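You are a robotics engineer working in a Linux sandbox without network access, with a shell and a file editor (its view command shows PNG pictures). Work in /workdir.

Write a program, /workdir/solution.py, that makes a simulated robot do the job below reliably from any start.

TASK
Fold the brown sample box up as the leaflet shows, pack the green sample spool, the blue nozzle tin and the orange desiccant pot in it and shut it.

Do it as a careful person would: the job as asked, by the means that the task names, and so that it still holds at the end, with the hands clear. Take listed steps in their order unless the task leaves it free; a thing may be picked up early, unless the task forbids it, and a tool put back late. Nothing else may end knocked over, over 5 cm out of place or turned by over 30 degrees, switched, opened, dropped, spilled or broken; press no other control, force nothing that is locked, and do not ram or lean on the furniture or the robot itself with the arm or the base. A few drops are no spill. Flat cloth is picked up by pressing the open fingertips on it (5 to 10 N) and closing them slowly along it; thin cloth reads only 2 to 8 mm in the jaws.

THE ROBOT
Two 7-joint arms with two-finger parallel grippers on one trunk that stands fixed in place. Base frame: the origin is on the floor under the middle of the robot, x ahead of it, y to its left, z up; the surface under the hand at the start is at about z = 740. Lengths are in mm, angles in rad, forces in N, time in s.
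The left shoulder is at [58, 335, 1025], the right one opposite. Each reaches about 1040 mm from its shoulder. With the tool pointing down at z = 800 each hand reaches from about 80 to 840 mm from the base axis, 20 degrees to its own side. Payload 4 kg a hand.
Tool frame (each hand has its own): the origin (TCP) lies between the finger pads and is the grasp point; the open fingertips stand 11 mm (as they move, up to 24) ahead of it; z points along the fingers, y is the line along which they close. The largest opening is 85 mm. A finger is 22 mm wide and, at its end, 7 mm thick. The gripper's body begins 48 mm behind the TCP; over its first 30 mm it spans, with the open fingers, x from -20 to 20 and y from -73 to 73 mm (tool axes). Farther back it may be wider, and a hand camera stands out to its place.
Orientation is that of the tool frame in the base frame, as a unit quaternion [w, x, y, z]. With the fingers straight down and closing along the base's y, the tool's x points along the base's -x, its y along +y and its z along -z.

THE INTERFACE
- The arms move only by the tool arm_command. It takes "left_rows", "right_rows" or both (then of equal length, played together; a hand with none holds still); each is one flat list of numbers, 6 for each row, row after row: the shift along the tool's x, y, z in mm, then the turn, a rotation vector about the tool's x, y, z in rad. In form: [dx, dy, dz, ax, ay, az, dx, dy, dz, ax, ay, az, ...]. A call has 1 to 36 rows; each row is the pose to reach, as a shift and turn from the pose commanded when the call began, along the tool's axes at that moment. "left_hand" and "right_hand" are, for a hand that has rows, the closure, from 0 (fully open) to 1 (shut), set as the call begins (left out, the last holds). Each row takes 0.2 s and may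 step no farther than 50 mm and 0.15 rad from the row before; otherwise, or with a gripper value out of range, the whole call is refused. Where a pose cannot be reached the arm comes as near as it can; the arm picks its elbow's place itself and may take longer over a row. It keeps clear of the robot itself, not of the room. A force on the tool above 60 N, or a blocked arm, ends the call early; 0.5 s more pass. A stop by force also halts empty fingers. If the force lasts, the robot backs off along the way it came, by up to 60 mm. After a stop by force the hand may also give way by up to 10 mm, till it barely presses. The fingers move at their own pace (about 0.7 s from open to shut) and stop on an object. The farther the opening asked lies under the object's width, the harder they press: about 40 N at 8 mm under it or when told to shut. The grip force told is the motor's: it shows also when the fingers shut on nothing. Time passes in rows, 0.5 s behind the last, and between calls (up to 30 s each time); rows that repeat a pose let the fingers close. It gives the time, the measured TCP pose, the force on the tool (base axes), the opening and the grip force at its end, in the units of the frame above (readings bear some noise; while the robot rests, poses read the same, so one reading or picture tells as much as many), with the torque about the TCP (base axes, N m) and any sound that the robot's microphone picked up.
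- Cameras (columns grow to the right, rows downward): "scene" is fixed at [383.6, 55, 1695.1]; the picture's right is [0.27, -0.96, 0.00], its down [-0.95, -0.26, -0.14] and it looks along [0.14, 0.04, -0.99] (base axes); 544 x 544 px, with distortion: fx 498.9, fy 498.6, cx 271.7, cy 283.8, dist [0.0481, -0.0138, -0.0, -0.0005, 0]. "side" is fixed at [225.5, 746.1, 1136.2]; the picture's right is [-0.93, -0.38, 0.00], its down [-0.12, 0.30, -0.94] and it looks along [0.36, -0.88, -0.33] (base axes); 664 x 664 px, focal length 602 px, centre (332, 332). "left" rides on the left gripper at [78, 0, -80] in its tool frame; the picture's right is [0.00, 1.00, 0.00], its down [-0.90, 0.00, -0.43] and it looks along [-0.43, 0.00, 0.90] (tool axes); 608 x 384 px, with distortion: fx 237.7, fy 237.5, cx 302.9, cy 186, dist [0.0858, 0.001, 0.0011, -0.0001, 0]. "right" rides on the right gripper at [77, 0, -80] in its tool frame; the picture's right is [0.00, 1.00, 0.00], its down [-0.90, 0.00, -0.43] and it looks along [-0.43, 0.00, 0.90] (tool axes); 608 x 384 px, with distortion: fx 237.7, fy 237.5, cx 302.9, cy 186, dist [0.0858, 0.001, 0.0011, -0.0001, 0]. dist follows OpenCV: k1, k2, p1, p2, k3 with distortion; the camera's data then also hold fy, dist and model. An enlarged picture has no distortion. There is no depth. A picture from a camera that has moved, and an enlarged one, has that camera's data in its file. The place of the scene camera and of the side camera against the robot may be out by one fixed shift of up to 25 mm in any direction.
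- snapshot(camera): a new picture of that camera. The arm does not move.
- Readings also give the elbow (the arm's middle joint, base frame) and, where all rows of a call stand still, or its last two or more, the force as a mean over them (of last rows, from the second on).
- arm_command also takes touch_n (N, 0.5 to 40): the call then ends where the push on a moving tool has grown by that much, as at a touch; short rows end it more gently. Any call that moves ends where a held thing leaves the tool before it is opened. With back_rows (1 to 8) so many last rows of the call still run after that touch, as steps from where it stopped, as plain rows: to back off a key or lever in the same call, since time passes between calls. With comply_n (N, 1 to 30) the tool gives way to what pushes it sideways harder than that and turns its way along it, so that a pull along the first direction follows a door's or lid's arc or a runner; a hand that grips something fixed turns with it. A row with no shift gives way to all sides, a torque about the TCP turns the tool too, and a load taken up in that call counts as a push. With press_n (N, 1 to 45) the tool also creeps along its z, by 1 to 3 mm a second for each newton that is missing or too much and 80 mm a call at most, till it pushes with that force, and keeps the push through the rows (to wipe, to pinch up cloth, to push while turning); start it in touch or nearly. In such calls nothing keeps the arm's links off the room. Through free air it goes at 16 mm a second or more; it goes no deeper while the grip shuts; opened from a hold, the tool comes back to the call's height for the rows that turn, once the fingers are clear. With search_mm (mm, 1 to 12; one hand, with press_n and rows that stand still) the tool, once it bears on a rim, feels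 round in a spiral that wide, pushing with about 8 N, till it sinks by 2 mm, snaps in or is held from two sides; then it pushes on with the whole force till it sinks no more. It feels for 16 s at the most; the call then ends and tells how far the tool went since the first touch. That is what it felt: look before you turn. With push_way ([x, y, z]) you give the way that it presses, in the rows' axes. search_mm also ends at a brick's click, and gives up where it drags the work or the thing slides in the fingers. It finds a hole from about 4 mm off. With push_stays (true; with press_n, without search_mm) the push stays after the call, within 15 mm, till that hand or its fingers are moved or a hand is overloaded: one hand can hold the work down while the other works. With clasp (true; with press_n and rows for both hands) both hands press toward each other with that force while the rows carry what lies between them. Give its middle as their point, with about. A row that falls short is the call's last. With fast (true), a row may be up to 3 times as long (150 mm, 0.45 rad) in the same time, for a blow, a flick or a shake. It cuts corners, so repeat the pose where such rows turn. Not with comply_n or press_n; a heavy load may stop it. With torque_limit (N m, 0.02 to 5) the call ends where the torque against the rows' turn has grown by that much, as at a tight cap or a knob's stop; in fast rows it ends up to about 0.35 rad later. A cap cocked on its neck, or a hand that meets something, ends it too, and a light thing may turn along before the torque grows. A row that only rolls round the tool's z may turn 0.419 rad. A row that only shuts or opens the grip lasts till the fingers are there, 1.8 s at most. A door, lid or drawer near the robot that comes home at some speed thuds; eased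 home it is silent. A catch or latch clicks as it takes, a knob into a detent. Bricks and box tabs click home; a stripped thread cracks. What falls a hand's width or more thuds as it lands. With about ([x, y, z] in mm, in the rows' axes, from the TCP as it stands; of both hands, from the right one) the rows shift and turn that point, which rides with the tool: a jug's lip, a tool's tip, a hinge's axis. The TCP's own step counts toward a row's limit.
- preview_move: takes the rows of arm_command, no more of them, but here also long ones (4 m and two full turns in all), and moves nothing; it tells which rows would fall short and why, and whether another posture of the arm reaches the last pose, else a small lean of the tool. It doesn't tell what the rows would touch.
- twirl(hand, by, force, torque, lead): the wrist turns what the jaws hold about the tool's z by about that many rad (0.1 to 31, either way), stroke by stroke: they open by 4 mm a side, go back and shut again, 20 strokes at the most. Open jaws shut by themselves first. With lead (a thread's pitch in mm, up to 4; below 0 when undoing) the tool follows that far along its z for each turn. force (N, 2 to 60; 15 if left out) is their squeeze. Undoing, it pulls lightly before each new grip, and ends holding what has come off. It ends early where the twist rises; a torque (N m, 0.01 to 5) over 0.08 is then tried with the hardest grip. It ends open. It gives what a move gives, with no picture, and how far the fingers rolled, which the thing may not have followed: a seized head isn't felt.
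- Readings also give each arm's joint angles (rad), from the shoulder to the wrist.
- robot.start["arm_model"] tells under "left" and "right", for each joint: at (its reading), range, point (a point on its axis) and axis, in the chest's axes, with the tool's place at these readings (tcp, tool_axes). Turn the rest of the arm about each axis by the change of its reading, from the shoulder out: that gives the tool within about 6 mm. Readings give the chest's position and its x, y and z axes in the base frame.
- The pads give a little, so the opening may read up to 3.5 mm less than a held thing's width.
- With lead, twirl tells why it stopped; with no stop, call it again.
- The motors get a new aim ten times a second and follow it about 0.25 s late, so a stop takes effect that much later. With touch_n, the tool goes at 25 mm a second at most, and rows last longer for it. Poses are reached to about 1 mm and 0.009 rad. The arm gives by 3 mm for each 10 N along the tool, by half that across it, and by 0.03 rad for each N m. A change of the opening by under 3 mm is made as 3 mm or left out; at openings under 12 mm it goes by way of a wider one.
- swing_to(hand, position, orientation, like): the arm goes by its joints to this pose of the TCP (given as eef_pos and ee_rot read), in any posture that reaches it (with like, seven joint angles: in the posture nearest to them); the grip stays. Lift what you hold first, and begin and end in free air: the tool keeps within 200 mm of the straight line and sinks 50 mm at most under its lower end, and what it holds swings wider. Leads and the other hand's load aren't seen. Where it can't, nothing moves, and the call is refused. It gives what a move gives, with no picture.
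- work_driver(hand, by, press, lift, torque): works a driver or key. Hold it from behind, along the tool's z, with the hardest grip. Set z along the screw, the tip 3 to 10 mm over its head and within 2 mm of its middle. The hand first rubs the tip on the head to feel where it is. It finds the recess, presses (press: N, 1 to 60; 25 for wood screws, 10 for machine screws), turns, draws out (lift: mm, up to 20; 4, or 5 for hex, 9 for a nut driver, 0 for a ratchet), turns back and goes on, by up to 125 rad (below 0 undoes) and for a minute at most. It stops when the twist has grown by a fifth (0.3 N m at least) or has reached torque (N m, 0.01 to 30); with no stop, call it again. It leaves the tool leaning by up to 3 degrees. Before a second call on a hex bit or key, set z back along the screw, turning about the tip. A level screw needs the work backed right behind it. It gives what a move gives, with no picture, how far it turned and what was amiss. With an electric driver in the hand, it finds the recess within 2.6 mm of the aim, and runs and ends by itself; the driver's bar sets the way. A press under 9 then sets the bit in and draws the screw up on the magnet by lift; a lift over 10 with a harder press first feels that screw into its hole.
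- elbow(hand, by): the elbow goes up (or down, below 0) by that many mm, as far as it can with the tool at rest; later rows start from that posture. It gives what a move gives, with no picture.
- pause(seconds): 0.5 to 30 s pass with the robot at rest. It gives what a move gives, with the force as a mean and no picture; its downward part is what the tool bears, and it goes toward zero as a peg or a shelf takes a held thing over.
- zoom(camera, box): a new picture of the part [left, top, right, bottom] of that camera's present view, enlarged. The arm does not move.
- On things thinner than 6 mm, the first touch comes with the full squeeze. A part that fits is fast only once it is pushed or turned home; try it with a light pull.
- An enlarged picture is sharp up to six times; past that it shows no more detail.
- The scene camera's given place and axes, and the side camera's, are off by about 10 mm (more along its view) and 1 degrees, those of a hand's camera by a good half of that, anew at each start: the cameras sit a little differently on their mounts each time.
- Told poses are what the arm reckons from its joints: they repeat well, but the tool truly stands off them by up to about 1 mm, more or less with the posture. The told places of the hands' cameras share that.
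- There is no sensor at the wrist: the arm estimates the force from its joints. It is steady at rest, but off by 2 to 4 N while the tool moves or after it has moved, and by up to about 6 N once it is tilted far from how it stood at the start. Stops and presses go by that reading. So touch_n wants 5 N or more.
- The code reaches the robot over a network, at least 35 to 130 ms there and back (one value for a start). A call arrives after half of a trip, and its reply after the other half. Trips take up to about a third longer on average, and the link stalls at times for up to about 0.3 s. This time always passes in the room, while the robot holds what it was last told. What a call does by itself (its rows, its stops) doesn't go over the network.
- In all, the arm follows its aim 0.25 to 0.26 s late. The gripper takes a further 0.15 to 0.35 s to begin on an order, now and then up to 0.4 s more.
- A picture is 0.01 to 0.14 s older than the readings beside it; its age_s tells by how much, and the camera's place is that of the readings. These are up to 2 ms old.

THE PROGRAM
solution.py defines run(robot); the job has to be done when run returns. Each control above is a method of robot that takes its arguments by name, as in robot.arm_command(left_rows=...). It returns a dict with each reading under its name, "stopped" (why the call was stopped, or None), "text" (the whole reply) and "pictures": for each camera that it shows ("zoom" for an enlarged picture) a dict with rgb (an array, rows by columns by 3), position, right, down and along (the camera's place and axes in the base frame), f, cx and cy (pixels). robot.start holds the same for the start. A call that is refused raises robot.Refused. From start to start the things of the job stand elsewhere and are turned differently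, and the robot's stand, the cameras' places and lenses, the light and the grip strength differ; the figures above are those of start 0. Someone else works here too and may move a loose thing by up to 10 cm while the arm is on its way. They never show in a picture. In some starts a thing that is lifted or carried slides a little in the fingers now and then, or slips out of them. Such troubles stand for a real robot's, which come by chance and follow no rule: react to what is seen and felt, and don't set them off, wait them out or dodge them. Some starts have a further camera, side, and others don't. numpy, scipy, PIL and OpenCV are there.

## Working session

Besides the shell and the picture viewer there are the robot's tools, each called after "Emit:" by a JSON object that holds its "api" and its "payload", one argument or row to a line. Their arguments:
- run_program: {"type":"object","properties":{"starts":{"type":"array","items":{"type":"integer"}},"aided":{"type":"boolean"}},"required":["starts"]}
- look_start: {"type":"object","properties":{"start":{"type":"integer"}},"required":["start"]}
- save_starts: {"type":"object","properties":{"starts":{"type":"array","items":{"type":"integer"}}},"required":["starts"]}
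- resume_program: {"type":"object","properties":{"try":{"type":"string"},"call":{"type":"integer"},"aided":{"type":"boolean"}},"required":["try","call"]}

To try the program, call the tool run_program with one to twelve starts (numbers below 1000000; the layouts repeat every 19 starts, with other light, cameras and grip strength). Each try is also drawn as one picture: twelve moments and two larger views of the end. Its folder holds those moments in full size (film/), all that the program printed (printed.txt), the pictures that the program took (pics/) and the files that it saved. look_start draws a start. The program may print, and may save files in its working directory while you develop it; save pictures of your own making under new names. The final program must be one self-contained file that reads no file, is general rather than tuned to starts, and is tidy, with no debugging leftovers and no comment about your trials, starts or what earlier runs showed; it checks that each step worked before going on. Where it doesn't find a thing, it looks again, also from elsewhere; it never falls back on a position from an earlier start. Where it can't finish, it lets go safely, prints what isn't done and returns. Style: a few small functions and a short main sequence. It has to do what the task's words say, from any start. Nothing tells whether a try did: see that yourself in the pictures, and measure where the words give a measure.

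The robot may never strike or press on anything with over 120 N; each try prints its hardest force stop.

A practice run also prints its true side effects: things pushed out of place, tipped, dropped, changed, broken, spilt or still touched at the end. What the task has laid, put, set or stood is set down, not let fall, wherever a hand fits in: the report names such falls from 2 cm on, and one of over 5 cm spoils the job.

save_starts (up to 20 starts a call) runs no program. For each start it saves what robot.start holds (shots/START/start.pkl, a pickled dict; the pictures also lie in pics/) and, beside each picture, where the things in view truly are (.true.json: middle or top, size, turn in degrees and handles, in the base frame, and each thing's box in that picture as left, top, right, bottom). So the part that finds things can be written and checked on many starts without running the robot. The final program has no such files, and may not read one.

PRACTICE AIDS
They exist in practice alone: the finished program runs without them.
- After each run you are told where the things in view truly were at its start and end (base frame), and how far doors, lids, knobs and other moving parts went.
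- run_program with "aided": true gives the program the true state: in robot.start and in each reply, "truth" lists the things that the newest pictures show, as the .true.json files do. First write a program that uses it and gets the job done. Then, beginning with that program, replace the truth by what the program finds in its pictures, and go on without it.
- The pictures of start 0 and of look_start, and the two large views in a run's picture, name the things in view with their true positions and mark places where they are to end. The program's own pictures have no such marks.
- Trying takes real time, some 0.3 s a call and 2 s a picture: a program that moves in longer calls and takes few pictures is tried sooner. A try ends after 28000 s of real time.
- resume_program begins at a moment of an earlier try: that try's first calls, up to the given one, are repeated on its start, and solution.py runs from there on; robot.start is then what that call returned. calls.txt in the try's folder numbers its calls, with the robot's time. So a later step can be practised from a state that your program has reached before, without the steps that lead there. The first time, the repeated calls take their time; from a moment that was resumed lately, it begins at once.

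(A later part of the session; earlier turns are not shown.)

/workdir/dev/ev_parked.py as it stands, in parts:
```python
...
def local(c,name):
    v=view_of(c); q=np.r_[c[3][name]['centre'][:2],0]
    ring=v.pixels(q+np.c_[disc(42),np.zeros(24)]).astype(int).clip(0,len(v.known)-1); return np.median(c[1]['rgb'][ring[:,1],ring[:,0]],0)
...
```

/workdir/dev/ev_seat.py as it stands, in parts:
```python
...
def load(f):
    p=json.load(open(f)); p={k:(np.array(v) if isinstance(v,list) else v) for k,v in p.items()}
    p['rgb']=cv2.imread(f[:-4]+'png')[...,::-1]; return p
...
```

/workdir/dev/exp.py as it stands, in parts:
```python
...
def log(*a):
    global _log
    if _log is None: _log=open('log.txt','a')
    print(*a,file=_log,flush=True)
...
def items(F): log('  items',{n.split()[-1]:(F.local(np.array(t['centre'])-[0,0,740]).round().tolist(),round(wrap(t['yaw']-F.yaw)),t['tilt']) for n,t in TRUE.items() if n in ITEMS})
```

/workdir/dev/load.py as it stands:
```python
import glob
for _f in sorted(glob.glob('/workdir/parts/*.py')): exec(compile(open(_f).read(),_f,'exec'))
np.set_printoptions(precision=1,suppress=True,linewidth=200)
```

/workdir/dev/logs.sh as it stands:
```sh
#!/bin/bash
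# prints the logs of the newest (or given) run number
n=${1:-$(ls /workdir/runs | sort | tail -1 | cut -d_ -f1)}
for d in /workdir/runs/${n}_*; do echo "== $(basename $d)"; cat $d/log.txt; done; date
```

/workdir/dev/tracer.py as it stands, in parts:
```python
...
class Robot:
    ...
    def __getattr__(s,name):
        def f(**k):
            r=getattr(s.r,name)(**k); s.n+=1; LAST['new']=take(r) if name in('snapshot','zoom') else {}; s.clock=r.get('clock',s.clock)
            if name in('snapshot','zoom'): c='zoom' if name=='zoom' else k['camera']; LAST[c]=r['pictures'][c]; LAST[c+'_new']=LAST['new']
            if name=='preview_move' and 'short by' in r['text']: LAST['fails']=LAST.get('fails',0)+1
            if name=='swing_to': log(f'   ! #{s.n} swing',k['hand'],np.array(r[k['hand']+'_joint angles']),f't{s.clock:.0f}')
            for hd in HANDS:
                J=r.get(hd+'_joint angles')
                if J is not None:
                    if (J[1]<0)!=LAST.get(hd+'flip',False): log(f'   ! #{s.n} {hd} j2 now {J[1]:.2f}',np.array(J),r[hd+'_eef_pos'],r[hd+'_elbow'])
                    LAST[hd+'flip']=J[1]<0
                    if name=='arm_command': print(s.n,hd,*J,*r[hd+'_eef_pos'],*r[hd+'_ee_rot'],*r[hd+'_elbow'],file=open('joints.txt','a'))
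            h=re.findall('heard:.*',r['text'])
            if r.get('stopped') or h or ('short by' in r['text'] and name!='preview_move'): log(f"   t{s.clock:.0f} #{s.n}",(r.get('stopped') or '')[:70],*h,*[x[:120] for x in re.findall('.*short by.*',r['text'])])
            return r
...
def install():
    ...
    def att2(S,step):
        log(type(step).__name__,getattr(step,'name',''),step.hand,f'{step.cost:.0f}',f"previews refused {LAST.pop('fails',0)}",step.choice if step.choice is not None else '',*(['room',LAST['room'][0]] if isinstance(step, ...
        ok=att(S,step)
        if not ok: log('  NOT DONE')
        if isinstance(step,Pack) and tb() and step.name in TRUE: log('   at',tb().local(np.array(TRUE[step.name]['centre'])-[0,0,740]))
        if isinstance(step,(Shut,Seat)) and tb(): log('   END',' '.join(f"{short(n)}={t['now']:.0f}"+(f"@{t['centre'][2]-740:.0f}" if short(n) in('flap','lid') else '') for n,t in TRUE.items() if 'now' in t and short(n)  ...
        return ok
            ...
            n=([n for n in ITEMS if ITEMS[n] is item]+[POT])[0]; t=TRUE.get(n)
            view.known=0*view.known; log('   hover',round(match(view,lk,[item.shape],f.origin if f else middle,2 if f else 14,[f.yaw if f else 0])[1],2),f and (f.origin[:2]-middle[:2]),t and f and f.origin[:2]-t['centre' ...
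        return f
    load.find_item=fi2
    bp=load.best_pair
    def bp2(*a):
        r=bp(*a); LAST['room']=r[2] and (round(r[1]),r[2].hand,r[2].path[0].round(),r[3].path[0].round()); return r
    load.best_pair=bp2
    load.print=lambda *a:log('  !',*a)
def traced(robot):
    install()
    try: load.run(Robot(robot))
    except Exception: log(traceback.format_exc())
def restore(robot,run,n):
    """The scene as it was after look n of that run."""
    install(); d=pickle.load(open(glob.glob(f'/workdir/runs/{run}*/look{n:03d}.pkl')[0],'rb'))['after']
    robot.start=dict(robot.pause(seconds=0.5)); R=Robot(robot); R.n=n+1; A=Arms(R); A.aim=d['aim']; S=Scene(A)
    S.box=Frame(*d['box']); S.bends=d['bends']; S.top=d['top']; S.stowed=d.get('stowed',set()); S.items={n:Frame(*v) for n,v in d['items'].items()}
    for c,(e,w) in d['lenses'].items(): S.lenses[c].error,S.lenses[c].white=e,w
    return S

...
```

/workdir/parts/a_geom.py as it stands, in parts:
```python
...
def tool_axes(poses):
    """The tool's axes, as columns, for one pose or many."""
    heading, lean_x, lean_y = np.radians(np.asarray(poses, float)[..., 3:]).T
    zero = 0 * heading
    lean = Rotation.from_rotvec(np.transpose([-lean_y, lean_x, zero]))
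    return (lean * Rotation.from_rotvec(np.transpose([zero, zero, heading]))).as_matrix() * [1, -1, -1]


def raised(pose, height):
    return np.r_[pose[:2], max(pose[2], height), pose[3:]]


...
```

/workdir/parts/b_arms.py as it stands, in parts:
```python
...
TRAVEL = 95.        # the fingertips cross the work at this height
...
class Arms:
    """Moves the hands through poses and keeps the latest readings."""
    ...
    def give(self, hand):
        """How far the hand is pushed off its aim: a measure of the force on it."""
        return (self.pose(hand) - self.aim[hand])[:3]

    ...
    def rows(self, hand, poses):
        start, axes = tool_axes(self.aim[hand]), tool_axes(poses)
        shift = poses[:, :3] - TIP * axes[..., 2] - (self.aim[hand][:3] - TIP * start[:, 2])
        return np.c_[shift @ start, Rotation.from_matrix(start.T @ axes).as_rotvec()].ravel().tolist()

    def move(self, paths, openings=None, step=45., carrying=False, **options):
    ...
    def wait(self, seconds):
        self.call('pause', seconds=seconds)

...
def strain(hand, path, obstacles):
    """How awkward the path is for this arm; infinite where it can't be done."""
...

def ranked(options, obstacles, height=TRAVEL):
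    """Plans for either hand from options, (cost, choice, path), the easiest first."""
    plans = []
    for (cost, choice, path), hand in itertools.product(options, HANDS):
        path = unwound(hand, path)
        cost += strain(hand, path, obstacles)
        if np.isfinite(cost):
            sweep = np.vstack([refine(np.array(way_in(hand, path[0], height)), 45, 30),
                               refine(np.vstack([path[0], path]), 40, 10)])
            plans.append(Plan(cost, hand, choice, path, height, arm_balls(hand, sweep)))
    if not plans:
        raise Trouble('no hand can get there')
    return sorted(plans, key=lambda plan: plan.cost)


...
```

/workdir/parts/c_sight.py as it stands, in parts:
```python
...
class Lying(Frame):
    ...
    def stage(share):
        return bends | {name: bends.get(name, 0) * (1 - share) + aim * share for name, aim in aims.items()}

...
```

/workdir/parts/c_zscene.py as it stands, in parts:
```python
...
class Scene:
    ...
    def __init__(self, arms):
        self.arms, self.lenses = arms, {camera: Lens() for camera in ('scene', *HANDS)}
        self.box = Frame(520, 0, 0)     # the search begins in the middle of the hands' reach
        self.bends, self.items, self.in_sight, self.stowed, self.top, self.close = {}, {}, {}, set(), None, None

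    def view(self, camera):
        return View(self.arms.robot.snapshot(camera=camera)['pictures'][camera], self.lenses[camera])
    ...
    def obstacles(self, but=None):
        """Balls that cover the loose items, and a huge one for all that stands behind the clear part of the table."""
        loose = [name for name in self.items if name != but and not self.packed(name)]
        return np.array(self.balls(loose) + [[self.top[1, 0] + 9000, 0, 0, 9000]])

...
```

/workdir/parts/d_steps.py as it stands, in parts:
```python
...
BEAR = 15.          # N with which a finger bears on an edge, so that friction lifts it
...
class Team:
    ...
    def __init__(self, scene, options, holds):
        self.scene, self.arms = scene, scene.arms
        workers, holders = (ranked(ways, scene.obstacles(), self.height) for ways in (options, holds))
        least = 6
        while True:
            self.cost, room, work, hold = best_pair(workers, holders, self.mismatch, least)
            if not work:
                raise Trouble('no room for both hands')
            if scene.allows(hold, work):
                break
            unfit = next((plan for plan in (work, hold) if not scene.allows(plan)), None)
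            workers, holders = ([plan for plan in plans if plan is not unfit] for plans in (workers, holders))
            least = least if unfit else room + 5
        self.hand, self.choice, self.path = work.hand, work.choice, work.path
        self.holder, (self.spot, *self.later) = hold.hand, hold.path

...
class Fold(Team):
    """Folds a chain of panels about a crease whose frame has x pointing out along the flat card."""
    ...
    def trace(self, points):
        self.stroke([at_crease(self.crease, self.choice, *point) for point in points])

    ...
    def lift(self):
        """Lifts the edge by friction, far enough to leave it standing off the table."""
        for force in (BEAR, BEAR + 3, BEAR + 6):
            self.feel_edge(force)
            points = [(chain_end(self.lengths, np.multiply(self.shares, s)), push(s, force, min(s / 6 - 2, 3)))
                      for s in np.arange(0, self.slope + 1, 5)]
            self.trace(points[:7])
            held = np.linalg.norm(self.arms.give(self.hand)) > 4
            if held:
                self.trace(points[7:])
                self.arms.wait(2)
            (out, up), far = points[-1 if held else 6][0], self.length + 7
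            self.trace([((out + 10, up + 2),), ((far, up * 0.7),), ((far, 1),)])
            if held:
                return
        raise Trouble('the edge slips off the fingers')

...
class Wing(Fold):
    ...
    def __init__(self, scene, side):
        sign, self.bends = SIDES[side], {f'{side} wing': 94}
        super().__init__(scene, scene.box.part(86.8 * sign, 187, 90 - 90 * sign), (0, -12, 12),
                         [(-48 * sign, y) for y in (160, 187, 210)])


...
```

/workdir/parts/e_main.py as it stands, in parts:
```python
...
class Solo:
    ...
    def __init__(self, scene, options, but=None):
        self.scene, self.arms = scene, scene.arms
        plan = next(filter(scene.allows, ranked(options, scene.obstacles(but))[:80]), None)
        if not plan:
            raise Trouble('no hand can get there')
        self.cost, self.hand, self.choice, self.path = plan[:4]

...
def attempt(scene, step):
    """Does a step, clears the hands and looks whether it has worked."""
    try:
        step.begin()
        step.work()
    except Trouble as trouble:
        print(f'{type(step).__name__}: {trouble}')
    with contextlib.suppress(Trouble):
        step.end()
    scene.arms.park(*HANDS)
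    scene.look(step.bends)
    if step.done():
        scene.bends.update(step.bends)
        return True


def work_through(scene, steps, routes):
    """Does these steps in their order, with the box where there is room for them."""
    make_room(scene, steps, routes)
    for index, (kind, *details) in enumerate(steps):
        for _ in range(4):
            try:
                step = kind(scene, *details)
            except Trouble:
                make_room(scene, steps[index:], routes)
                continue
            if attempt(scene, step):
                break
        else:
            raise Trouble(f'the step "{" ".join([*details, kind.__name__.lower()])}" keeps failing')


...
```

```bash
cd /workdir && cp -r parts backup/parts_15_before && python3 - <<'E'
def sub(p,a,b):
    s=open(p).read(); assert s.count(a)==1,(p,a,s.count(a)); open(p,'w').write(s.replace(a,b))
p='parts/d_steps.py'
sub(p,'''        for force in (BEAR, BEAR + 3, BEAR + 6):
''','''        for force in (BEAR, BEAR + 3, BEAR + 6, BEAR + 6):
''')
sub(p,'''            self.trace(points[:7])
            held = np.linalg.norm(self.arms.give(self.hand)) > 4
            if held:
                self.trace(points[7:])
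                self.arms.wait(2)
            (out, up), far = points[-1 if held else 6][0], self.length + 7
''','''            for stage in points[:7], points[7:10], points[10:]:
                self.trace(stage)
                held = np.linalg.norm(self.arms.give(self.hand)) > 4
                if not held:
                    break
            else:
                self.arms.wait(2)
            (out, up), far = stage[-1][0], self.length + 7
''')
sub(p,'''                         [(-48 * sign, y) for y in (160, 187, 210)])''','''                         [({'left': 70, 'right': -48}[side], y) for y in (160, 187, 210)])''')
sub(p,'''        workers, holders = (ranked(ways, scene.obstacles(), self.height) for ways in (options, holds))
''','''        workers, holders = (ranked(ways, scene.obstacles(), scene.flops, self.height) for ways in (options, holds))
''')
p='parts/b_arms.py'
sub(p,'''def ranked(options, obstacles, height=TRAVEL):
    """Plans for either hand from options, (cost, choice, path), the easiest first."""
''','''def ranked(options, obstacles, flops, height=TRAVEL):
    """Plans for either hand from options, (cost, choice, path), the easiest first; one that has flopped counts less."""
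''')
sub(p,'''        cost += strain(hand, path, obstacles)
''','''        cost += strain(hand, path, obstacles) + sum(5 * all(abs(path[0] - pose) < 7) for pose in flops[hand])
''')
p='parts/c_zscene.py'
sub(p,'''set(), None, None
''','''set(), None, None
        self.flops = {hand: [] for hand in HANDS}       # the first poses of plans that did not work
''')
p='parts/e_main.py'
sub(p,'ranked(options, scene.obstacles(but))','ranked(options, scene.obstacles(but), scene.flops)')
sub(p,'''        scene.bends.update(step.bends)
        return True
''','''        scene.bends.update(step.bends)
        return True
    scene.flops[step.hand].append(step.path[0])
''')
sub(p,'for _ in range(4):','for _ in range(6):')
E
cat > dev/wingtest.py <<'E'
import tracer
from tracer import *
def run(robot):
    S=restore(robot,'142_start107',227); R=S.arms.robot
    try:
        for _ in range(3):
            if load.attempt(S,Wing(S,'left')): break
    except Exception: log(traceback.format_exc())
E
python3 - <<'E'
import re
s=open('/workdir/dev/tracer.py').read()
s=s.replace("    load.print=lambda *a:log('  !',*a)\n","""    load.print=lambda *a:log('  !',*a)
    fe=Fold.feel_edge
    def fe2(F,force):
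        if force>BEAR: log('   slip -> again with',force)
        fe(F,force)
    Fold.feel_edge=fe2
    cf=Arms.can_follow
""")
s=s.replace("LAST['fails']=LAST.get('fails',0)+1","LAST['fails']=LAST.get('fails',0)+1; print(s.n,re.findall('.*short by.*',r['text'])[0][:200],file=open('previews.txt','a'))")
s=s.replace("*(['room',LAST['room'][0]] if","*(['room',LAST['room'][0],'hold',S.box.local(step.spot[:3])[:2].round(),step.spot[3:].round()] if")
open('/workdir/dev/tracer.py','w').write(s)
E
```

```text
(no output)
```

Emit:
{"api": "resume_program", "payload": {
  "try": "142_start107",
  "call": 227,
  "aided": true
}}

```text
start 107: the program ran to its end; ended at 488 s after 50 calls; force stops 0; side effects: none; picture: runs/144_start107/film.png
truly, at the start (base frame, mm): brown sample box middle [520.0, 80.0, 741.0], turned -94.0 degrees; green sample spool middle [473.0, 338.0, 752.0], turned -23.0 degrees; brown sample box inside top [521.0, 80.0, 743.0], turned -94.0 degrees; blue nozzle tin middle [523.0, -150.0, 750.0], turned -20.0 degrees; orange desiccant pot middle [645.0, -144.0, 754.0], turned -12.0 degrees; brown sample box right side middle [511.0, -32.0, 741.0], turned to 0.0 degrees (shut 90.0, open 0.0); brown sample box right back ear middle [600.0, -38.0, 741.0], turned to 0.0 degrees (shut 90.0, open 0.0); brown sample box right front ear middle [420.0, -25.0, 741.0], turned to -0.0 degrees (shut 90.0, open 0.0); brown sample box right lid wing middle [688.0, -35.0, 741.0], turned to 0.0 degrees (shut 90.0, open 0.0); brown sample box back wall middle [609.0, 73.0, 741.0], turned to -0.0 degrees (shut 90.0, open 0.0); brown sample box left front ear middle [437.0, 198.0, 741.0], turned to -0.0 degrees (shut 90.0, open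 0.0); brown sample box front wall middle [430.0, 86.0, 741.0], turned to -0.0 degrees (shut 90.0, open 0.0); brown sample box left side middle [528.0, 192.0, 741.0], turned to 0.0 degrees (shut 90.0, open 0.0); brown sample box wall top middle [406.0, 88.0, 741.0], turned to -0.0 degrees (shut 90.0, open 0.0); brown sample box lid middle [693.0, 67.0, 741.0], turned to -0.0 degrees (shut 90.0, open 0.0); brown sample box inner wall middle [383.0, 90.0, 741.0], turned to -0.0 degrees (shut 90.0, open 0.0)
truly, at the end (base frame, mm): brown sample box middle [510.0, -40.0, 741.0], turned -1.0 degrees; green sample spool middle [467.0, -30.0, 755.0], turned 65.0 degrees; brown sample box inside top [510.0, -39.0, 743.0], turned -1.0 degrees; blue nozzle tin middle [561.0, -37.0, 753.0], turned 88.0 degrees; orange desiccant pot middle [519.0, -21.0, 757.0], turned 77.0 degrees; brown sample box lid flap middle [514.0, 214.0, 742.0], turned to 0.3 degrees (shut 90.0, open 0.0); brown sample box left lid wing middle [425.0, 138.0, 757.0], turned to 89.6 degrees (shut 90.0, open 0.0); brown sample box left front ear middle [443.0, -105.0, 762.0], turned to 89.5 degrees (shut 90.0, open 0.0); brown sample box lid middle [512.0, 134.0, 741.0], turned to 0.0 degrees (shut 90.0, open 0.0); brown sample box wall top middle [509.0, -107.0, 782.0], turned to 91.9 degrees (shut 90.0, open 0.0); brown sample box front wall middle [509.0, -110.0, 762.0], turned to 89.3 degrees (shut 90.0, open 0.0); brown sample box inner wall middle [509.0, -103.0, 762.0], turned to 87.1 degrees (shut 90.0, open 0.0); yellow cloth middle [662.0, 579.0, 758.0], its own corners [[591.0, 650.0, 743.0], [661.0, 572.0, 743.0], [787.0, 534.0, 743.0], [594.0, 566.0, 743.0]], 25% lying open; brown sample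 box left side middle [419.0, -39.0, 762.0], turned to 90.5 degrees (shut 90.0, open 0.0); brown sample box left back ear middle [443.0, 29.0, 762.0], turned to 83.9 degrees (shut 90.0, open 0.0); brown sample box right lid wing middle [615.0, 135.0, 742.0], turned to 0.4 degrees (shut 90.0, open 0.0)
truly, parts that move: brown sample box right side turns from 90 (shut) to 0 (open) degrees: 0 at the start, 0 to 90.6 on the way, 90.5 at the end; brown sample box right back ear turns from 90 (shut) to 0 (open) degrees: 0 at the start, 0 to 88.3 on the way, 88.2 at the end; brown sample box right front ear turns from 90 (shut) to 0 (open) degrees: -0 at the start, -0 to -0 on the way, -0 at the end; brown sample box right lid wing turns from 90 (shut) to 0 (open) degrees: 0 at the start, 0 to 0.4 on the way, 0.4 at the end; brown sample box back wall turns from 90 (shut) to 0 (open) degrees: -0 at the start, -0.1 to -0 on the way, 0 at the end; brown sample box left front ear turns from 90 (shut) to 0 (open) degrees: -0 at the start, -0 to 89.5 on the way, 89.5 at the end; brown sample box front wall turns from 90 (shut) to 0 (open) degrees: -0 at the start, -0 to 89.3 on the way, 89.3 at the end; brown sample box left side turns from 90 (shut) to 0 (open) degrees: 0 at the start, 0 to 90.6 on the way, 90.5 at the end
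```

```bash
cd /workdir && dev/logs.sh; cat runs/144*/previews.txt
```

```text
== 144_start107
Wing  right 14 previews refused 14 (0, 0, (0, 22)) room 39 hold [ 70. 187.] [-0.  0.  0.]
   slip -> again with 18.0
   slip -> again with 21.0
  look t487 #277 box [508.3 -41.7  -0.9] err [-1.7 -1.8  0.1] LW=90~94 top=92 fw=89 iw=87 LS=90 LBE=84 RBE=88 RS=91 LFE=90
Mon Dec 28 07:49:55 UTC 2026
229 right hand would fall short: row 10, 11, 12, 13, 14, 15, 16, 17, 18, 19, 20, 21, 22, 23, 24, 25, 26, 27 (row 10: joint 6, 7 at its end (1 is at the shoulder); short by 196.0 mm and 0.524 rad; another 
230 right hand would fall short: row 6, 7, 8, 9, 10, 11, 12, 13, 14, 15, 16, 17, 18, 19, 20, 21, 22, 23 (row 6: joint 6, 7 at its end (1 is at the shoulder); short by 196.0 mm and 0.524 rad; another postu
231 right hand would fall short: row 4, 5, 6, 7, 8, 9, 10, 11, 12, 13, 14, 15, 16, 17, 18, 19, 20, 21, 22, 23, 24, 25, 26, 27, 28 (row 4: joint 6, 7 at its end (1 is at the shoulder); short by 65.0 mm and
233 right hand would fall short: row 4, 5, 6, 7, 8, 9, 10, 11, 12, 13, 14, 15, 16, 17, 18, 19, 20, 21, 22 (row 4: joint 6, 7 at its end (1 is at the shoulder); short by 65.0 mm and 1.257 rad; another post
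234 right hand would fall short: row 10, 11, 12, 13, 14, 15, 16, 17, 18, 19, 20, 21, 22, 23, 24, 25, 26, 27 (row 10: joint 6, 7 at its end (1 is at the shoulder); short by 244.0 mm and 0.646 rad; another 
235 right hand would fall short: row 6, 7, 8, 9, 10, 11, 12, 13, 14, 15, 16, 17, 18, 19, 20, 21, 22, 23 (row 6: joint 6, 7 at its end (1 is at the shoulder); short by 244.0 mm and 0.646 rad; another postu
236 right hand would fall short: row 9, 10, 11, 12, 13, 14, 15, 16, 17, 18, 19, 20, 21, 22, 23, 24, 25, 26 (row 9: joint 6, 7 at its end (1 is at the shoulder); short by 158.0 mm and 0.419 rad; another po
237 right hand would fall short: row 6, 7, 8, 9, 10, 11, 12, 13, 14, 15, 16, 17, 18, 19, 20, 21, 22, 23 (row 6: joint 6, 7 at its end (1 is at the shoulder); short by 158.0 mm and 0.419 rad; another postu
238 right hand would fall short: row 4, 5, 6, 7, 8, 9, 10, 11, 12, 13, 14, 15, 16, 17, 18, 19, 20, 21, 22, 23, 24, 25, 26, 27, 28 (row 4: joint 6, 7 at its end (1 is at the shoulder); short by 61.0 mm and
240 right hand would fall short: row 4, 5, 6, 7, 8, 9, 10, 11, 12, 13, 14, 15, 16, 17, 18, 19, 20, 21, 22 (row 4: joint 6, 7 at its end (1 is at the shoulder); short by 61.0 mm and 1.187 rad; another post
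241 right hand would fall short: row 9, 10, 11, 12, 13, 14, 15, 16, 17, 18, 19, 20, 21, 22, 23, 24, 25, 26, 27 (row 9: joint 6, 7 at its end (1 is at the shoulder); short by 31.0 mm and 0.087 rad; another
242 right hand would fall short: row 5, 6, 7, 8, 9, 10, 11, 12, 13, 14, 15, 16, 17, 18, 19, 20, 21, 22, 23 (row 5: joint 6, 7 at its end (1 is at the shoulder); short by 31.0 mm and 0.087 rad; another pos
243 right hand would fall short: row 10, 11, 12, 13, 14, 15, 16, 17, 18, 19, 20, 21, 22, 23, 24, 25, 26, 27 (row 10: joint 6, 7 at its end (1 is at the shoulder); short by 272.0 mm and 0.75 rad; another p
244 right hand would fall short: row 6, 7, 8, 9, 10, 11, 12, 13, 14, 15, 16, 17, 18, 19, 20, 21, 22, 23 (row 6: joint 6, 7 at its end (1 is at the shoulder); short by 272.0 mm and 0.75 rad; another postur
```

```bash
cd /workdir && awk '$2=="right" && $1>160 && $1<250' runs/142_start107/joints.txt | cut -c1-150 | awk 'NR%2==0' | head -50; python3 - <<'E'
import pickle,glob
for n in (164,177,191,212,227):
    d=pickle.load(open(f'/workdir/runs/142_start107/look{n:03d}.pkl','rb')); print(n,d['after']['aim'])
d=pickle.load(open(glob.glob('/workdir/shots/0/start.pkl')[0],'rb'))
for j in d['arm_model']['right']['joints'] if 'joints' in d['arm_model']['right'] else d['arm_model']['right'].items(): print(j)
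E
head -3 runs/144*/previews.txt | cut -c100-400
```

```text
162 right 0.525 0.155 0.873 2.145 -0.154 0.899 -1.995 350.8 -399.0 934.1 0.001 -0.348 0.938 0.0 125.2 -300.9 1440.0
167 right 0.525 0.157 0.873 2.145 -0.154 0.899 -1.995 350.7 -399.1 934.0 0.001 -0.348 0.938 0.0 125.2 -300.9 1440.0
170 right 0.525 0.155 0.873 2.145 -0.154 0.899 -1.995 350.7 -399.1 934.0 0.001 -0.348 0.938 0.0 125.2 -300.9 1440.0
173 right 0.525 0.155 0.873 2.145 -0.154 0.899 -1.995 350.8 -399.1 934.0 0.001 -0.348 0.938 0.0 125.2 -300.9 1440.0
175 right 0.525 0.155 0.873 2.145 -0.154 0.899 -1.995 350.8 -399.1 934.1 0.001 -0.348 0.938 0.0 125.2 -300.9 1440.0
181 right 0.539 0.674 0.426 1.813 -0.707 0.716 -1.557 520.4 -152.9 815.0 0.085 -0.582 0.806 0.061 290.1 -199.0 1351.9
184 right 0.482 0.761 0.349 1.843 -0.789 0.604 -1.456 518.8 -155.3 766.5 0.084 -0.585 0.805 0.061 321.0 -200.0 1328.1
187 right 0.777 0.881 0.368 1.524 -0.681 0.759 -1.702 519.0 22.0 769.1 0.077 -0.676 0.73 0.07 297.0 -105.1 1290.0
189 right 0.501 0.15 0.852 2.145 -0.15 0.904 -1.663 348.8 -400.1 934.9 0.001 -0.495 0.869 0.003 123.0 -304.0 1440.1
202 right 0.428 0.922 0.463 1.246 -0.648 1.091 -1.386 642.9 -147.2 819.7 0.073 -0.703 0.704 0.071 368.9 -196.0 1276.8
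205 right 0.421 0.991 0.45 1.278 -0.698 1.005 -1.33 643.0 -150.2 770.2 0.073 -0.703 0.704 0.071 384.9 -191.1 1253.1
208 right 0.853 0.956 0.468 1.363 -0.737 0.876 -1.759 537.2 64.8 772.9 0.078 -0.675 0.73 0.072 292.1 -74.1 1265.1
210 right 0.621 0.171 0.993 2.147 -0.187 0.908 -1.663 350.5 -399.4 934.8 0.002 -0.478 0.878 0.0 126.8 -292.1 1438.0
219 right 0.621 0.171 0.993 2.147 -0.187 0.908 -1.663 350.4 -399.5 934.7 0.002 -0.478 0.878 0.001 127.0 -291.9 1438.0
222 right 0.621 0.171 0.993 2.147 -0.187 0.908 -1.663 350.4 -399.5 934.7 0.002 -0.478 0.878 0.0 126.9 -292.1 1439.0
224 right 0.621 0.171 0.993 2.147 -0.187 0.908 -1.663 350.4 -399.5 934.7 0.002 -0.478 0.878 0.0 126.9 -292.1 1439.0
240 right 0.62 0.171 0.993 2.147 -0.187 0.908 -1.663 350.4 -399.5 934.7 0.002 -0.478 0.878 0.001 127.1 -291.9 1438.1
243 right 0.62 0.171 0.993 2.147 -0.187 0.908 -1.663 350.0 -399.6 934.9 0.002 -0.478 0.878 0.0 127.0 -292.1 1439.0
245 right 0.677 0.579 -0.173 1.801 -0.295 0.529 2.456 370.1 95.3 863.2 -0.01 0.056 0.983 0.175 242.1 -191.1 1378.0
247 right 0.663 0.831 -0.271 1.777 -0.236 0.272 2.536 371.5 135.4 762.2 0.0 0.003 0.981 0.192 307.1 -144.1 1309.9
249 right 0.667 0.808 -0.225 1.716 -0.286 0.363 2.588 393.1 136.5 779.5 0.0 0.004 0.982 0.19 302.0 -146.9 1315.9
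164 {'left': array([350.        , 400.        , 170.        ,  61.95756701,
         0.        ,   0.        ]), 'right': array([ 350.        , -400.        ,  170.        , -139.22150749,
          0.        ,    0.        ])}
177 {'left': array([350.        , 400.        , 170.        , -46.98822212,
         0.        ,   0.        ]), 'right': array([ 350.        , -400.        ,  170.        , -139.22150749,
          0.        ,    0.        ])}
191 {'left': array([350.        , 400.        , 170.        , -46.98822212,
         0.        ,   0.        ]), 'right': array([ 350.        , -400.        ,  170.        , -120.63723367,
          0.        ,    0.        ])}
212 {'left': array([350.        , 400.        , 170.        , -46.98822212,
         0.        ,   0.        ]), 'right': array([ 350.        , -400.        ,  170.        , -122.84249033,
          0.        ,    0.        ])}
227 {'left': array([350.       , 400.       , 170.       ,  50.0632475,   0.       ,
         0.       ]), 'right': array([ 350.        , -400.        ,  170.        , -122.84249033,
          0.        ,    0.        ])}
('at', [-0.05585, 0.54594, -0.7107, 1.31755, 0.34889, 1.4001, 2.50455])
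('range', [[-3.05433, 3.05433], [-2.19911, 2.19911], [-3.05433, 3.05433], [0.03491, 2.53073], [-3.05433, 3.05433], [-2.04204, 2.04204], [-3.05433, 3.05433]])
('point', [[60.0, -330.0, -128.4], [59.7, -335.4, 0.0], [168.4, -347.8, 179.8], [274.2, -348.9, 361.8], [435.8, -221.2, 329.2], [519.5, -158.8, 311.5], [519.6, -158.1, 144.0]])
('axis', [[0.0, 0.0, 1.0], [0.0558, 0.9984, 0.0], [-0.5183, 0.029, -0.8547], [-0.5145, 0.7878, 0.3387], [-0.7912, -0.5884, 0.1668], [-0.5965, 0.8026, 0.0018], [-0.0014, -0.0032, 1.0]])
('slides', [False, False, False, False, False, False, False])
('tcp', [519.8, -157.6, 2.0])
('tool_axes', [[-1.0, -0.0021, -0.0014], [-0.0021, 1.0, 0.0032], [0.0014, 0.0032, -1.0]])
, 26, 27 (row 10: joint 6, 7 at its end (1 is at the shoulder); short by 196.0 mm and 0.524 rad; another 
, 23 (row 6: joint 6, 7 at its end (1 is at the shoulder); short by 196.0 mm and 0.524 rad; another postu
21, 22, 23, 24, 25, 26, 27, 28 (row 4: joint 6, 7 at its end (1 is at the shoulder); short by 65.0 mm and
```

```bash
cd /workdir && cat > dev/wingtest.py <<'E'
import tracer
from tracer import *
def run(robot):
    S=restore(robot,'142_start107',227); R=S.arms.robot
    pm=robot.preview_move
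    cf=Arms.can_follow
    class RR:
        Refused=robot.Refused
        def preview_move(s,**k):
            r=pm(**k); 
            log('   ',r['text'][:700]); 
            if 'right_rows' in k: log(np.array(k['right_rows']).reshape(-1,6)[:9].round(2).tolist())
            return r
    def cf2(A,*plans):
        log('PLANS',[(p.hand,p.path[0].round()) for p in plans]); A.robot=RR(); ok=cf(A,*plans); A.robot=R; return ok
    Arms.can_follow=cf2
    try: Wing(S,'left')
    except Exception: log(traceback.format_exc())
E
```

```text
(no output)
```

Emit:
{"api": "resume_program", "payload": {
  "try": "142_start107",
  "call": 227,
  "aided": true
}}

```text
start 107: the program ran to its end; ended at 426 s after 18 calls; force stops 0; side effects: none; picture: runs/145_start107/film.png
truly, at the start (base frame, mm): brown sample box middle [520.0, 80.0, 741.0], turned -94.0 degrees; green sample spool middle [473.0, 338.0, 752.0], turned -23.0 degrees; brown sample box inside top [521.0, 80.0, 743.0], turned -94.0 degrees; blue nozzle tin middle [523.0, -150.0, 750.0], turned -20.0 degrees; orange desiccant pot middle [645.0, -144.0, 754.0], turned -12.0 degrees; brown sample box right side middle [511.0, -32.0, 741.0], turned to 0.0 degrees (shut 90.0, open 0.0); brown sample box right back ear middle [600.0, -38.0, 741.0], turned to 0.0 degrees (shut 90.0, open 0.0); brown sample box right front ear middle [420.0, -25.0, 741.0], turned to -0.0 degrees (shut 90.0, open 0.0); brown sample box right lid wing middle [688.0, -35.0, 741.0], turned to 0.0 degrees (shut 90.0, open 0.0); brown sample box back wall middle [609.0, 73.0, 741.0], turned to -0.0 degrees (shut 90.0, open 0.0); brown sample box left front ear middle [437.0, 198.0, 741.0], turned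 to -0.0 degrees (shut 90.0, open 0.0); brown sample box front wall middle [430.0, 86.0, 741.0], turned to -0.0 degrees (shut 90.0, open 0.0); brown sample box left side middle [528.0, 192.0, 741.0], turned to 0.0 degrees (shut 90.0, open 0.0); brown sample box wall top middle [406.0, 88.0, 741.0], turned to -0.0 degrees (shut 90.0, open 0.0); brown sample box lid middle [693.0, 67.0, 741.0], turned to -0.0 degrees (shut 90.0, open 0.0); brown sample box inner wall middle [383.0, 90.0, 741.0], turned to -0.0 degrees (shut 90.0, open 0.0)
truly, at the end (base frame, mm): brown sample box middle [508.0, -40.0, 741.0], turned 0.0 degrees; green sample spool middle [465.0, -31.0, 755.0], turned 65.0 degrees; brown sample box inside top [508.0, -39.0, 743.0], turned 0.0 degrees; blue nozzle tin middle [560.0, -36.0, 753.0], turned 88.0 degrees; orange desiccant pot middle [517.0, -21.0, 757.0], turned 77.0 degrees; brown sample box lid flap middle [510.0, 214.0, 741.0], turned to 0.0 degrees (shut 90.0, open 0.0); brown sample box left lid wing middle [407.0, 137.0, 742.0], turned to 0.0 degrees (shut 90.0, open 0.0); brown sample box lid middle [509.0, 134.0, 741.0], turned to 0.0 degrees (shut 90.0, open 0.0); brown sample box wall top middle [508.0, -107.0, 782.0], turned to 92.0 degrees (shut 90.0, open 0.0); brown sample box front wall middle [508.0, -110.0, 762.0], turned to 89.3 degrees (shut 90.0, open 0.0); brown sample box inner wall middle [508.0, -103.0, 762.0], turned to 87.0 degrees (shut 90.0, open 0.0); yellow cloth middle [662.0, 579.0, 758.0], its own corners [[591.0, 650.0, 743.0], [661.0, 572.0, 743.0], [787.0, 534.0, 743.0], [594.0, 566.0, 743.0]], 25% lying open; brown sample box left side middle [417.0, -40.0, 762.0], turned to 90.6 degrees (shut 90.0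, open 0.0); brown sample box right lid wing middle [611.0, 136.0, 742.0], turned to 0.1 degrees (shut 90.0, open 0.0); brown sample box left back ear middle [440.0, 28.0, 762.0], turned to 83.9 degrees (shut 90.0, open 0.0); ring gear middle [679.0, -622.0, 754.0], turned -108.0 degrees
truly, parts that move: brown sample box right side turns from 90 (shut) to 0 (open) degrees: 0 at the start, 0 to 0 on the way, 0 at the end; brown sample box right back ear turns from 90 (shut) to 0 (open) degrees: 0 at the start, 0 to 0 on the way, 0 at the end; brown sample box right front ear turns from 90 (shut) to 0 (open) degrees: -0 at the start, -0 to -0 on the way, -0 at the end; brown sample box right lid wing turns from 90 (shut) to 0 (open) degrees: 0 at the start, 0 to 0.1 on the way, 0.1 at the end; brown sample box back wall turns from 90 (shut) to 0 (open) degrees: -0 at the start, -0 to -0 on the way, -0 at the end; brown sample box left front ear turns from 90 (shut) to 0 (open) degrees: -0 at the start, -0 to -0 on the way, -0 at the end; brown sample box front wall turns from 90 (shut) to 0 (open) degrees: -0 at the start, -0 to 89.3 on the way, 89.3 at the end; brown sample box left side turns from 90 (shut) to 0 (open) degrees: 0 at the start, 0 to 90.6 on the way, 90.6 at the end
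```

```bash
cd /workdir && dev/logs.sh | sed 's/row [0-9]*\(, [0-9]*\)*/&/; s/\(, [0-9][0-9]\)\{4,\}/…/' | cut -c1-620 | (head -22; echo ...; tail -4)
```

```text
== 145_start107
PLANS [('left', array([578., 145.,   2., -90.,   0.,   0.])), ('right', array([372., 146.,   1., 180.,  -0., -12.]))]
    right hand would fall short: row 10… (row 10: joint 6, 7 at its end (1 is at the shoulder); short by 196.0 mm and 0.524 rad; another posture of the arm reaches the last pose)
[[0.0, 0.0, 0.0, 0.0, 0.0, 0.0], [0.0, 0.0, 0.0, 0.0, 0.0, 0.0], [0.0, 0.0, 0.0, 0.0, 0.0, 0.0], [0.0, 0.0, 0.0, 0.0, 0.0, 0.0], [0.0, 0.0, 0.0, 0.0, 0.0, -0.95], [0.0, 0.0, 0.0, -0.0, -0.0, -1.9], [0.0, 0.0, 0.0, -0.0, -0.0, -2.85], [0.0, 0.0, 0.0, 0.0, 0.0, 2.48], [-233.34, 137.61, 37.63, -0.12, -0.02, 1.74]]
PLANS [('right', array([372., 146.,   1., 180.,  -0., -12.]))]
    right hand would fall short: row 6, 7, 8, 9… (row 6: joint 6, 7 at its end (1 is at the shoulder); short by 196.0 mm and 0.524 rad; another posture of the arm reaches the last pose)
[[0.0, 0.0, 0.0, 0.0, 0.0, -0.95], [0.0, 0.0, 0.0, -0.0, -0.0, -1.9], [0.0, 0.0, 0.0, -0.0, -0.0, -2.85], [0.0, 0.0, 0.0, 0.0, 0.0, 2.48], [-233.34, 137.61, 37.63, -0.12, -0.02, 1.74], [-466.71, 275.23, 75.52, -0.19, -0.11, 1.0], [-466.71, 275.23, 169.07, -0.19, -0.11, 1.0], [-466.71, 275.23, 169.07, -0.19, -0.11, 1.0], [-466.71, 275.23, 169.07, -0.19, -0.11, 1.0]]
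PLANS [('right', array([578., 145.,   4.,  90.,  -0., -10.])), ('left', array([ 372.,  146.,    0., -180.,    0.,    0.]))]
    right hand would fall short: row 4, 5, 6, 7, 8, 9… (row 4: joint 6, 7 at its end (1 is at the shoulder); short by 65.0 mm and 1.257 rad; another posture of the arm reaches the last pose)
[[0.0, 0.0, 0.0, 0.0, 0.0, -0.89], [0.0, 0.0, 0.0, -0.0, -0.0, -1.78], [0.0, 0.0, 0.0, -0.0, -0.0, -2.67], [-288.8, 50.93, 37.59, -0.12, 0.07, 3.09], [-577.61, 101.86, 75.36, -0.22, 0.07, 2.57], [-577.61, 101.86, 165.95, -0.22, 0.07, 2.57], [-577.61, 101.86, 165.95, -0.22, 0.07, 2.57], [-577.61, 101.86, 165.95, -0.22, 0.07, 2.57], [-577.61, 101.86, 165.95, -0.22, 0.07, 2.57]]
PLANS [('left', array([ 372.,  146.,    0., -180.,    0.,    0.]))]
    every row is in reach
PLANS [('right', array([578., 145.,   4.,  90.,  -0., -10.]))]
    right hand would fall short: row 4, 5, 6, 7, 8, 9… (row 4: joint 6, 7 at its end (1 is at the shoulder); short by 65.0 mm and 1.257 rad; another posture of the arm reaches the last pose)
[[0.0, 0.0, 0.0, 0.0, 0.0, -0.89], [0.0, 0.0, 0.0, -0.0, -0.0, -1.78], [0.0, 0.0, 0.0, -0.0, -0.0, -2.67], [-288.8, 50.93, 37.59, -0.12, 0.07, 3.09], [-577.61, 101.86, 75.36, -0.22, 0.07, 2.57], [-577.61, 101.86, 165.95, -0.22, 0.07, 2.57], [-577.61, 101.86, 165.95, -0.22, 0.07, 2.57], [-577.61, 101.86, 165.95, -0.22, 0.07, 2.57], [-577.61, 101.86, 165.95, -0.22, 0.07, 2.57]]
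PLANS [('left', array([578., 168.,   2., -90.,   0.,   0.])), ('right', array([372., 158.,   1., 180.,  -0., -12.]))]
    right hand would fall short: row 10… (row 10: joint 6, 7 at its end (1 is at the shoulder); short by 244.0 mm and 0.646 rad; another posture of the arm reaches the last pose)
[[0.0, 0.0, 0.0, 0.0, 0.0, 0.0], [0.0, 0.0, 0.0, 0.0, 0.0, 0.0], [0.0, 0.0, 0.0, 0.0, 0.0, 0.0], [0.0, 0.0, 0.0, 0.0, 0.0, 0.0], [0.0, 0.0, 0.0, 0.0, 0.0, -0.95], [0.0, 0.0, 0.0, -0.0, -0.0, -1.9], [0.0, 0.0, 0.0, -0.0, -0.0, -2.85], [0.0, 0.0, 0.0, 0.0, 0.0, 2.49], [-238.41, 140.82, 37.63, -0.12, -0.02, 1.75]]
PLANS [('right', array([372., 158.,   1., 180.,  -0., -12.]))]
    right hand would fall short: row 6, 7, 8, 9… (row 6: joint 6, 7 at its end (1 is at the shoulder); short by 244.0 mm and 0.646 rad; another posture of the arm reaches the last pose)
[[0.0, 0.0, 0.0, 0.0, 0.0, -0.95], [0.0, 0.0, 0.0, -0.0, -0.0, -1.9], [0.0, 0.0, 0.0, -0.0, -0.0, -2.85], [0.0, 0.0, 0.0, 0.0, 0.0, 2.49], [-238.41, 140.82, 37.63, -0.12, -0.02, 1.75], [-476.84, 281.65, 75.52, -0.19, -0.11, 1.0], [-476.84, 281.65, 169.07, -0.19, -0.11, 1.0], [-476.84, 281.65, 169.07, -0.19, -0.11, 1.0], [-476.84, 281.65, 169.07, -0.19, -0.11, 1.0]]
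PLANS [('left', array([578., 145.,   2., -45.,   0.,   0.])), ('right', array([372., 134.,   1., 180.,  -0., -12.]))]
...
PLANS [('left', array([578., 145.,   2.,  -0.,   0.,   0.])), ('right', array([372., 146.,   3., 180.,  -0., -22.]))]
    every row is in reach
[[0.0, 0.0, 0.0, 0.0, 0.0, 0.0], [0.0, 0.0, 0.0, 0.0, 0.0, 0.0], [0.0, 0.0, 0.0, 0.0, 0.0, 0.0], [0.0, 0.0, 0.0, 0.0, 0.0, -0.97], [0.0, 0.0, 0.0, -0.0, -0.0, -1.93], [0.0, 0.0, 0.0, -0.0, -0.0, -2.9], [0.0, 0.0, 0.0, 0.0, 0.0, 2.42], [-231.59, 136.5, 37.94, -0.22, -0.03, 1.71], [-463.33, 273.09, 76.75, -0.35, -0.19, 0.99]]
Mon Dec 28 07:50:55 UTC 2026
```

```bash
cd /workdir && python3 - <<'E'
def sub(p,a,b):
    s=open(p).read(); assert s.count(a)==1,(p,a,s.count(a)); open(p,'w').write(s.replace(a,b))
p='parts/b_arms.py'
sub(p,'''        return np.c_[shift @ start, Rotation.from_matrix(start.T @ axes).as_rotvec()].ravel().tolist()
''','''        return np.c_[shift @ start, turn_vectors(start.T @ axes)].ravel().tolist()
''')
p='parts/a_geom.py'
sub(p,'''def raised(pose, height):''','''def turn_vectors(turns):
    """Rotation vectors for a series of turns, which go on past half a turn without jumping."""
    quats = Rotation.from_matrix(turns).as_quat()
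    quats *= np.c_[np.cumprod(np.sign(np.sum(quats * np.vstack([[0, 0, 0, 1], quats[:-1]]), 1)))]
    return 2 * quats[:, :3] / np.sinc(np.arccos(np.clip(quats[:, 3:], -1, 1)) / np.pi)


def raised(pose, height):''')
E
python3 - <<'E'
import sys; sys.path.insert(0,'/workdir/dev')
from load import *
np.set_printoptions(precision=3)
P=np.array([[0,0,0,h,l,0] for h,l in zip(range(0,341,34),np.linspace(0,20,11))]); M=tool_axes(P[0]).T@tool_axes(P)
r=turn_vectors(M); print(r); print(abs(Rotation.from_rotvec(r).as_matrix()-M).max())
print(turn_vectors(M[:1]), turn_vectors(M[3:5]))
E
cat > dev/wingtest.py <<'E'
import tracer
from tracer import *
def run(robot):
    S=restore(robot,'142_start107',227); R=S.arms.robot
    try:
        for _ in range(3):
            if load.attempt(S,Wing(S,'left')): break
    except Exception: log(traceback.format_exc())
E
```

```text
[[ 0.     0.     0.   ]
 [ 0.01  -0.034 -0.593]
 [ 0.041 -0.061 -1.186]
 [ 0.093 -0.075 -1.778]
 [ 0.166 -0.067 -2.369]
 [ 0.259 -0.023 -2.956]
 [ 0.372  0.079 -3.538]
 [ 0.504  0.279 -4.105]
 [ 0.651  0.674 -4.633]
 [ 0.792  1.554 -4.998]
 [ 0.716  4.063 -4.063]]
1.1379786002407855e-14
[[0. 0. 0.]] [[ 0.093 -0.075 -1.778]
 [ 0.166 -0.067 -2.369]]
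```

Emit:
{"api": "resume_program", "payload": {
  "try": "142_start107",
  "call": 227,
  "aided": true
}}

```text
start 107: the program ran to its end; ended at 526 s after 53 calls; force stops 0; side effects: none; picture: runs/146_start107/film.png
truly, at the start (base frame, mm): brown sample box middle [520.0, 80.0, 741.0], turned -94.0 degrees; green sample spool middle [473.0, 338.0, 752.0], turned -23.0 degrees; brown sample box inside top [521.0, 80.0, 743.0], turned -94.0 degrees; blue nozzle tin middle [523.0, -150.0, 750.0], turned -20.0 degrees; orange desiccant pot middle [645.0, -144.0, 754.0], turned -12.0 degrees; brown sample box right side middle [511.0, -32.0, 741.0], turned to 0.0 degrees (shut 90.0, open 0.0); brown sample box right back ear middle [600.0, -38.0, 741.0], turned to 0.0 degrees (shut 90.0, open 0.0); brown sample box right front ear middle [420.0, -25.0, 741.0], turned to -0.0 degrees (shut 90.0, open 0.0); brown sample box right lid wing middle [688.0, -35.0, 741.0], turned to 0.0 degrees (shut 90.0, open 0.0); brown sample box back wall middle [609.0, 73.0, 741.0], turned to -0.0 degrees (shut 90.0, open 0.0); brown sample box left front ear middle [437.0, 198.0, 741.0], turned to -0.0 degrees (shut 90.0, open 0.0); brown sample box front wall middle [430.0, 86.0, 741.0], turned to -0.0 degrees (shut 90.0, open 0.0); brown sample box left side middle [528.0, 192.0, 741.0], turned to 0.0 degrees (shut 90.0, open 0.0); brown sample box wall top middle [406.0, 88.0, 741.0], turned to -0.0 degrees (shut 90.0, open 0.0); brown sample box lid middle [693.0, 67.0, 741.0], turned to -0.0 degrees (shut 90.0, open 0.0); brown sample box inner wall middle [383.0, 90.0, 741.0], turned to -0.0 degrees (shut 90.0, open 0.0)
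truly, at the end (base frame, mm): brown sample box middle [508.0, -40.0, 741.0], turned 0.0 degrees; green sample spool middle [465.0, -30.0, 755.0], turned 65.0 degrees; brown sample box inside top [508.0, -38.0, 743.0], turned 0.0 degrees; blue nozzle tin middle [559.0, -36.0, 753.0], turned 88.0 degrees; orange desiccant pot middle [517.0, -21.0, 757.0], turned 77.0 degrees; brown sample box lid flap middle [509.0, 214.0, 742.0], turned to 0.3 degrees (shut 90.0, open 0.0); brown sample box left lid wing middle [422.0, 137.0, 757.0], turned to 91.3 degrees (shut 90.0, open 0.0); brown sample box left front ear middle [442.0, -106.0, 762.0], turned to 89.5 degrees (shut 90.0, open 0.0); brown sample box lid middle [509.0, 134.0, 741.0], turned to -0.0 degrees (shut 90.0, open 0.0); brown sample box wall top middle [507.0, -106.0, 782.0], turned to 91.9 degrees (shut 90.0, open 0.0); brown sample box front wall middle [507.0, -109.0, 762.0], turned to 89.3 degrees (shut 90.0, open 0.0); brown sample box inner wall middle [507.0, -102.0, 762.0], turned to 87.1 degrees (shut 90.0, open 0.0); yellow cloth middle [662.0, 579.0, 758.0], its own corners [[591.0, 650.0, 743.0], [661.0, 572.0, 743.0], [787.0, 534.0, 743.0], [594.0, 566.0, 743.0]], 25% lying open; brown sample box left side middle [416.0, -39.0, 762.0], turned to 90.5 degrees (shut 90.0, open 0.0); brown sample box right lid wing middle [611.0, 136.0, 742.0], turned to 0.4 degrees (shut 90.0, open 0.0); brown sample box left back ear middle [440.0, 29.0, 762.0], turned to 83.8 degrees (shut 90.0, open 0.0)
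truly, parts that move: brown sample box right side turns from 90 (shut) to 0 (open) degrees: 0 at the start, 0 to 90.6 on the way, 90.5 at the end; brown sample box right back ear turns from 90 (shut) to 0 (open) degrees: 0 at the start, 0 to 88.3 on the way, 88.2 at the end; brown sample box right front ear turns from 90 (shut) to 0 (open) degrees: -0 at the start, -0 to -0 on the way, -0 at the end; brown sample box right lid wing turns from 90 (shut) to 0 (open) degrees: 0 at the start, 0 to 0.4 on the way, 0.4 at the end; brown sample box back wall turns from 90 (shut) to 0 (open) degrees: -0 at the start, -0.1 to -0 on the way, -0 at the end; brown sample box left front ear turns from 90 (shut) to 0 (open) degrees: -0 at the start, -0 to 89.5 on the way, 89.5 at the end; brown sample box front wall turns from 90 (shut) to 0 (open) degrees: -0 at the start, -0 to 89.3 on the way, 89.3 at the end; brown sample box left side turns from 90 (shut) to 0 (open) degrees: 0 at the start, 0 to 90.6 on the way, 90.5 at the end
```

```bash
cd /workdir && dev/logs.sh; cat runs/146*/previews.txt
```

```text
== 146_start107
Wing  right 12 previews refused 0 (0, 0, (0, 12)) room 30 hold [ 70. 187.] [-90.   0.   0.]
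   t442 #235  right hand out of reach, approached as far as the arm can: row 20 (row 20: the arm would meet the other arm; short by 14
  ! Wing: a pose is out of reach
   t443 #236  right hand out of reach, approached as far as the arm can: row 2 (row 2: the arm would meet the other arm; short by 14.0
   ! #240 swing right [-0.1  0.1  0.1  2.1 -0.   0.9  1.9] t452
  look t452 #242 box [506.3 -41.8  -0.4] err [-1.7 -0.8 -0.4] LW=0~16 top=92 fw=89 iw=87 LS=91 LBE=84 RBE=88 RS=91
  NOT DONE
Wing  left 12 previews refused 0 (0, 0, (0, 0)) room 32 hold [ 70. 187.] [ 90.  -0. -10.]
   slip -> again with 18.0
  ! Wing: no edge where the panel should end
  look t488 #264 box [506.2 -41.2  -0.5] err [-1.8 -1.2 -0.5] LW=39~42
  NOT DONE
Wing  right 13 previews refused 0 (-12, 0, (0, 12)) room 36 hold [ 70. 210.] [-90.   0.   0.]
  look t525 #280 box [506.3 -41.2  -0.4] err [-1.7 -1.2 -0.4] LW=91~94 LFE=90
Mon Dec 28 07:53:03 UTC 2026cat: 'runs/146*/previews.txt': No such file or directory
```

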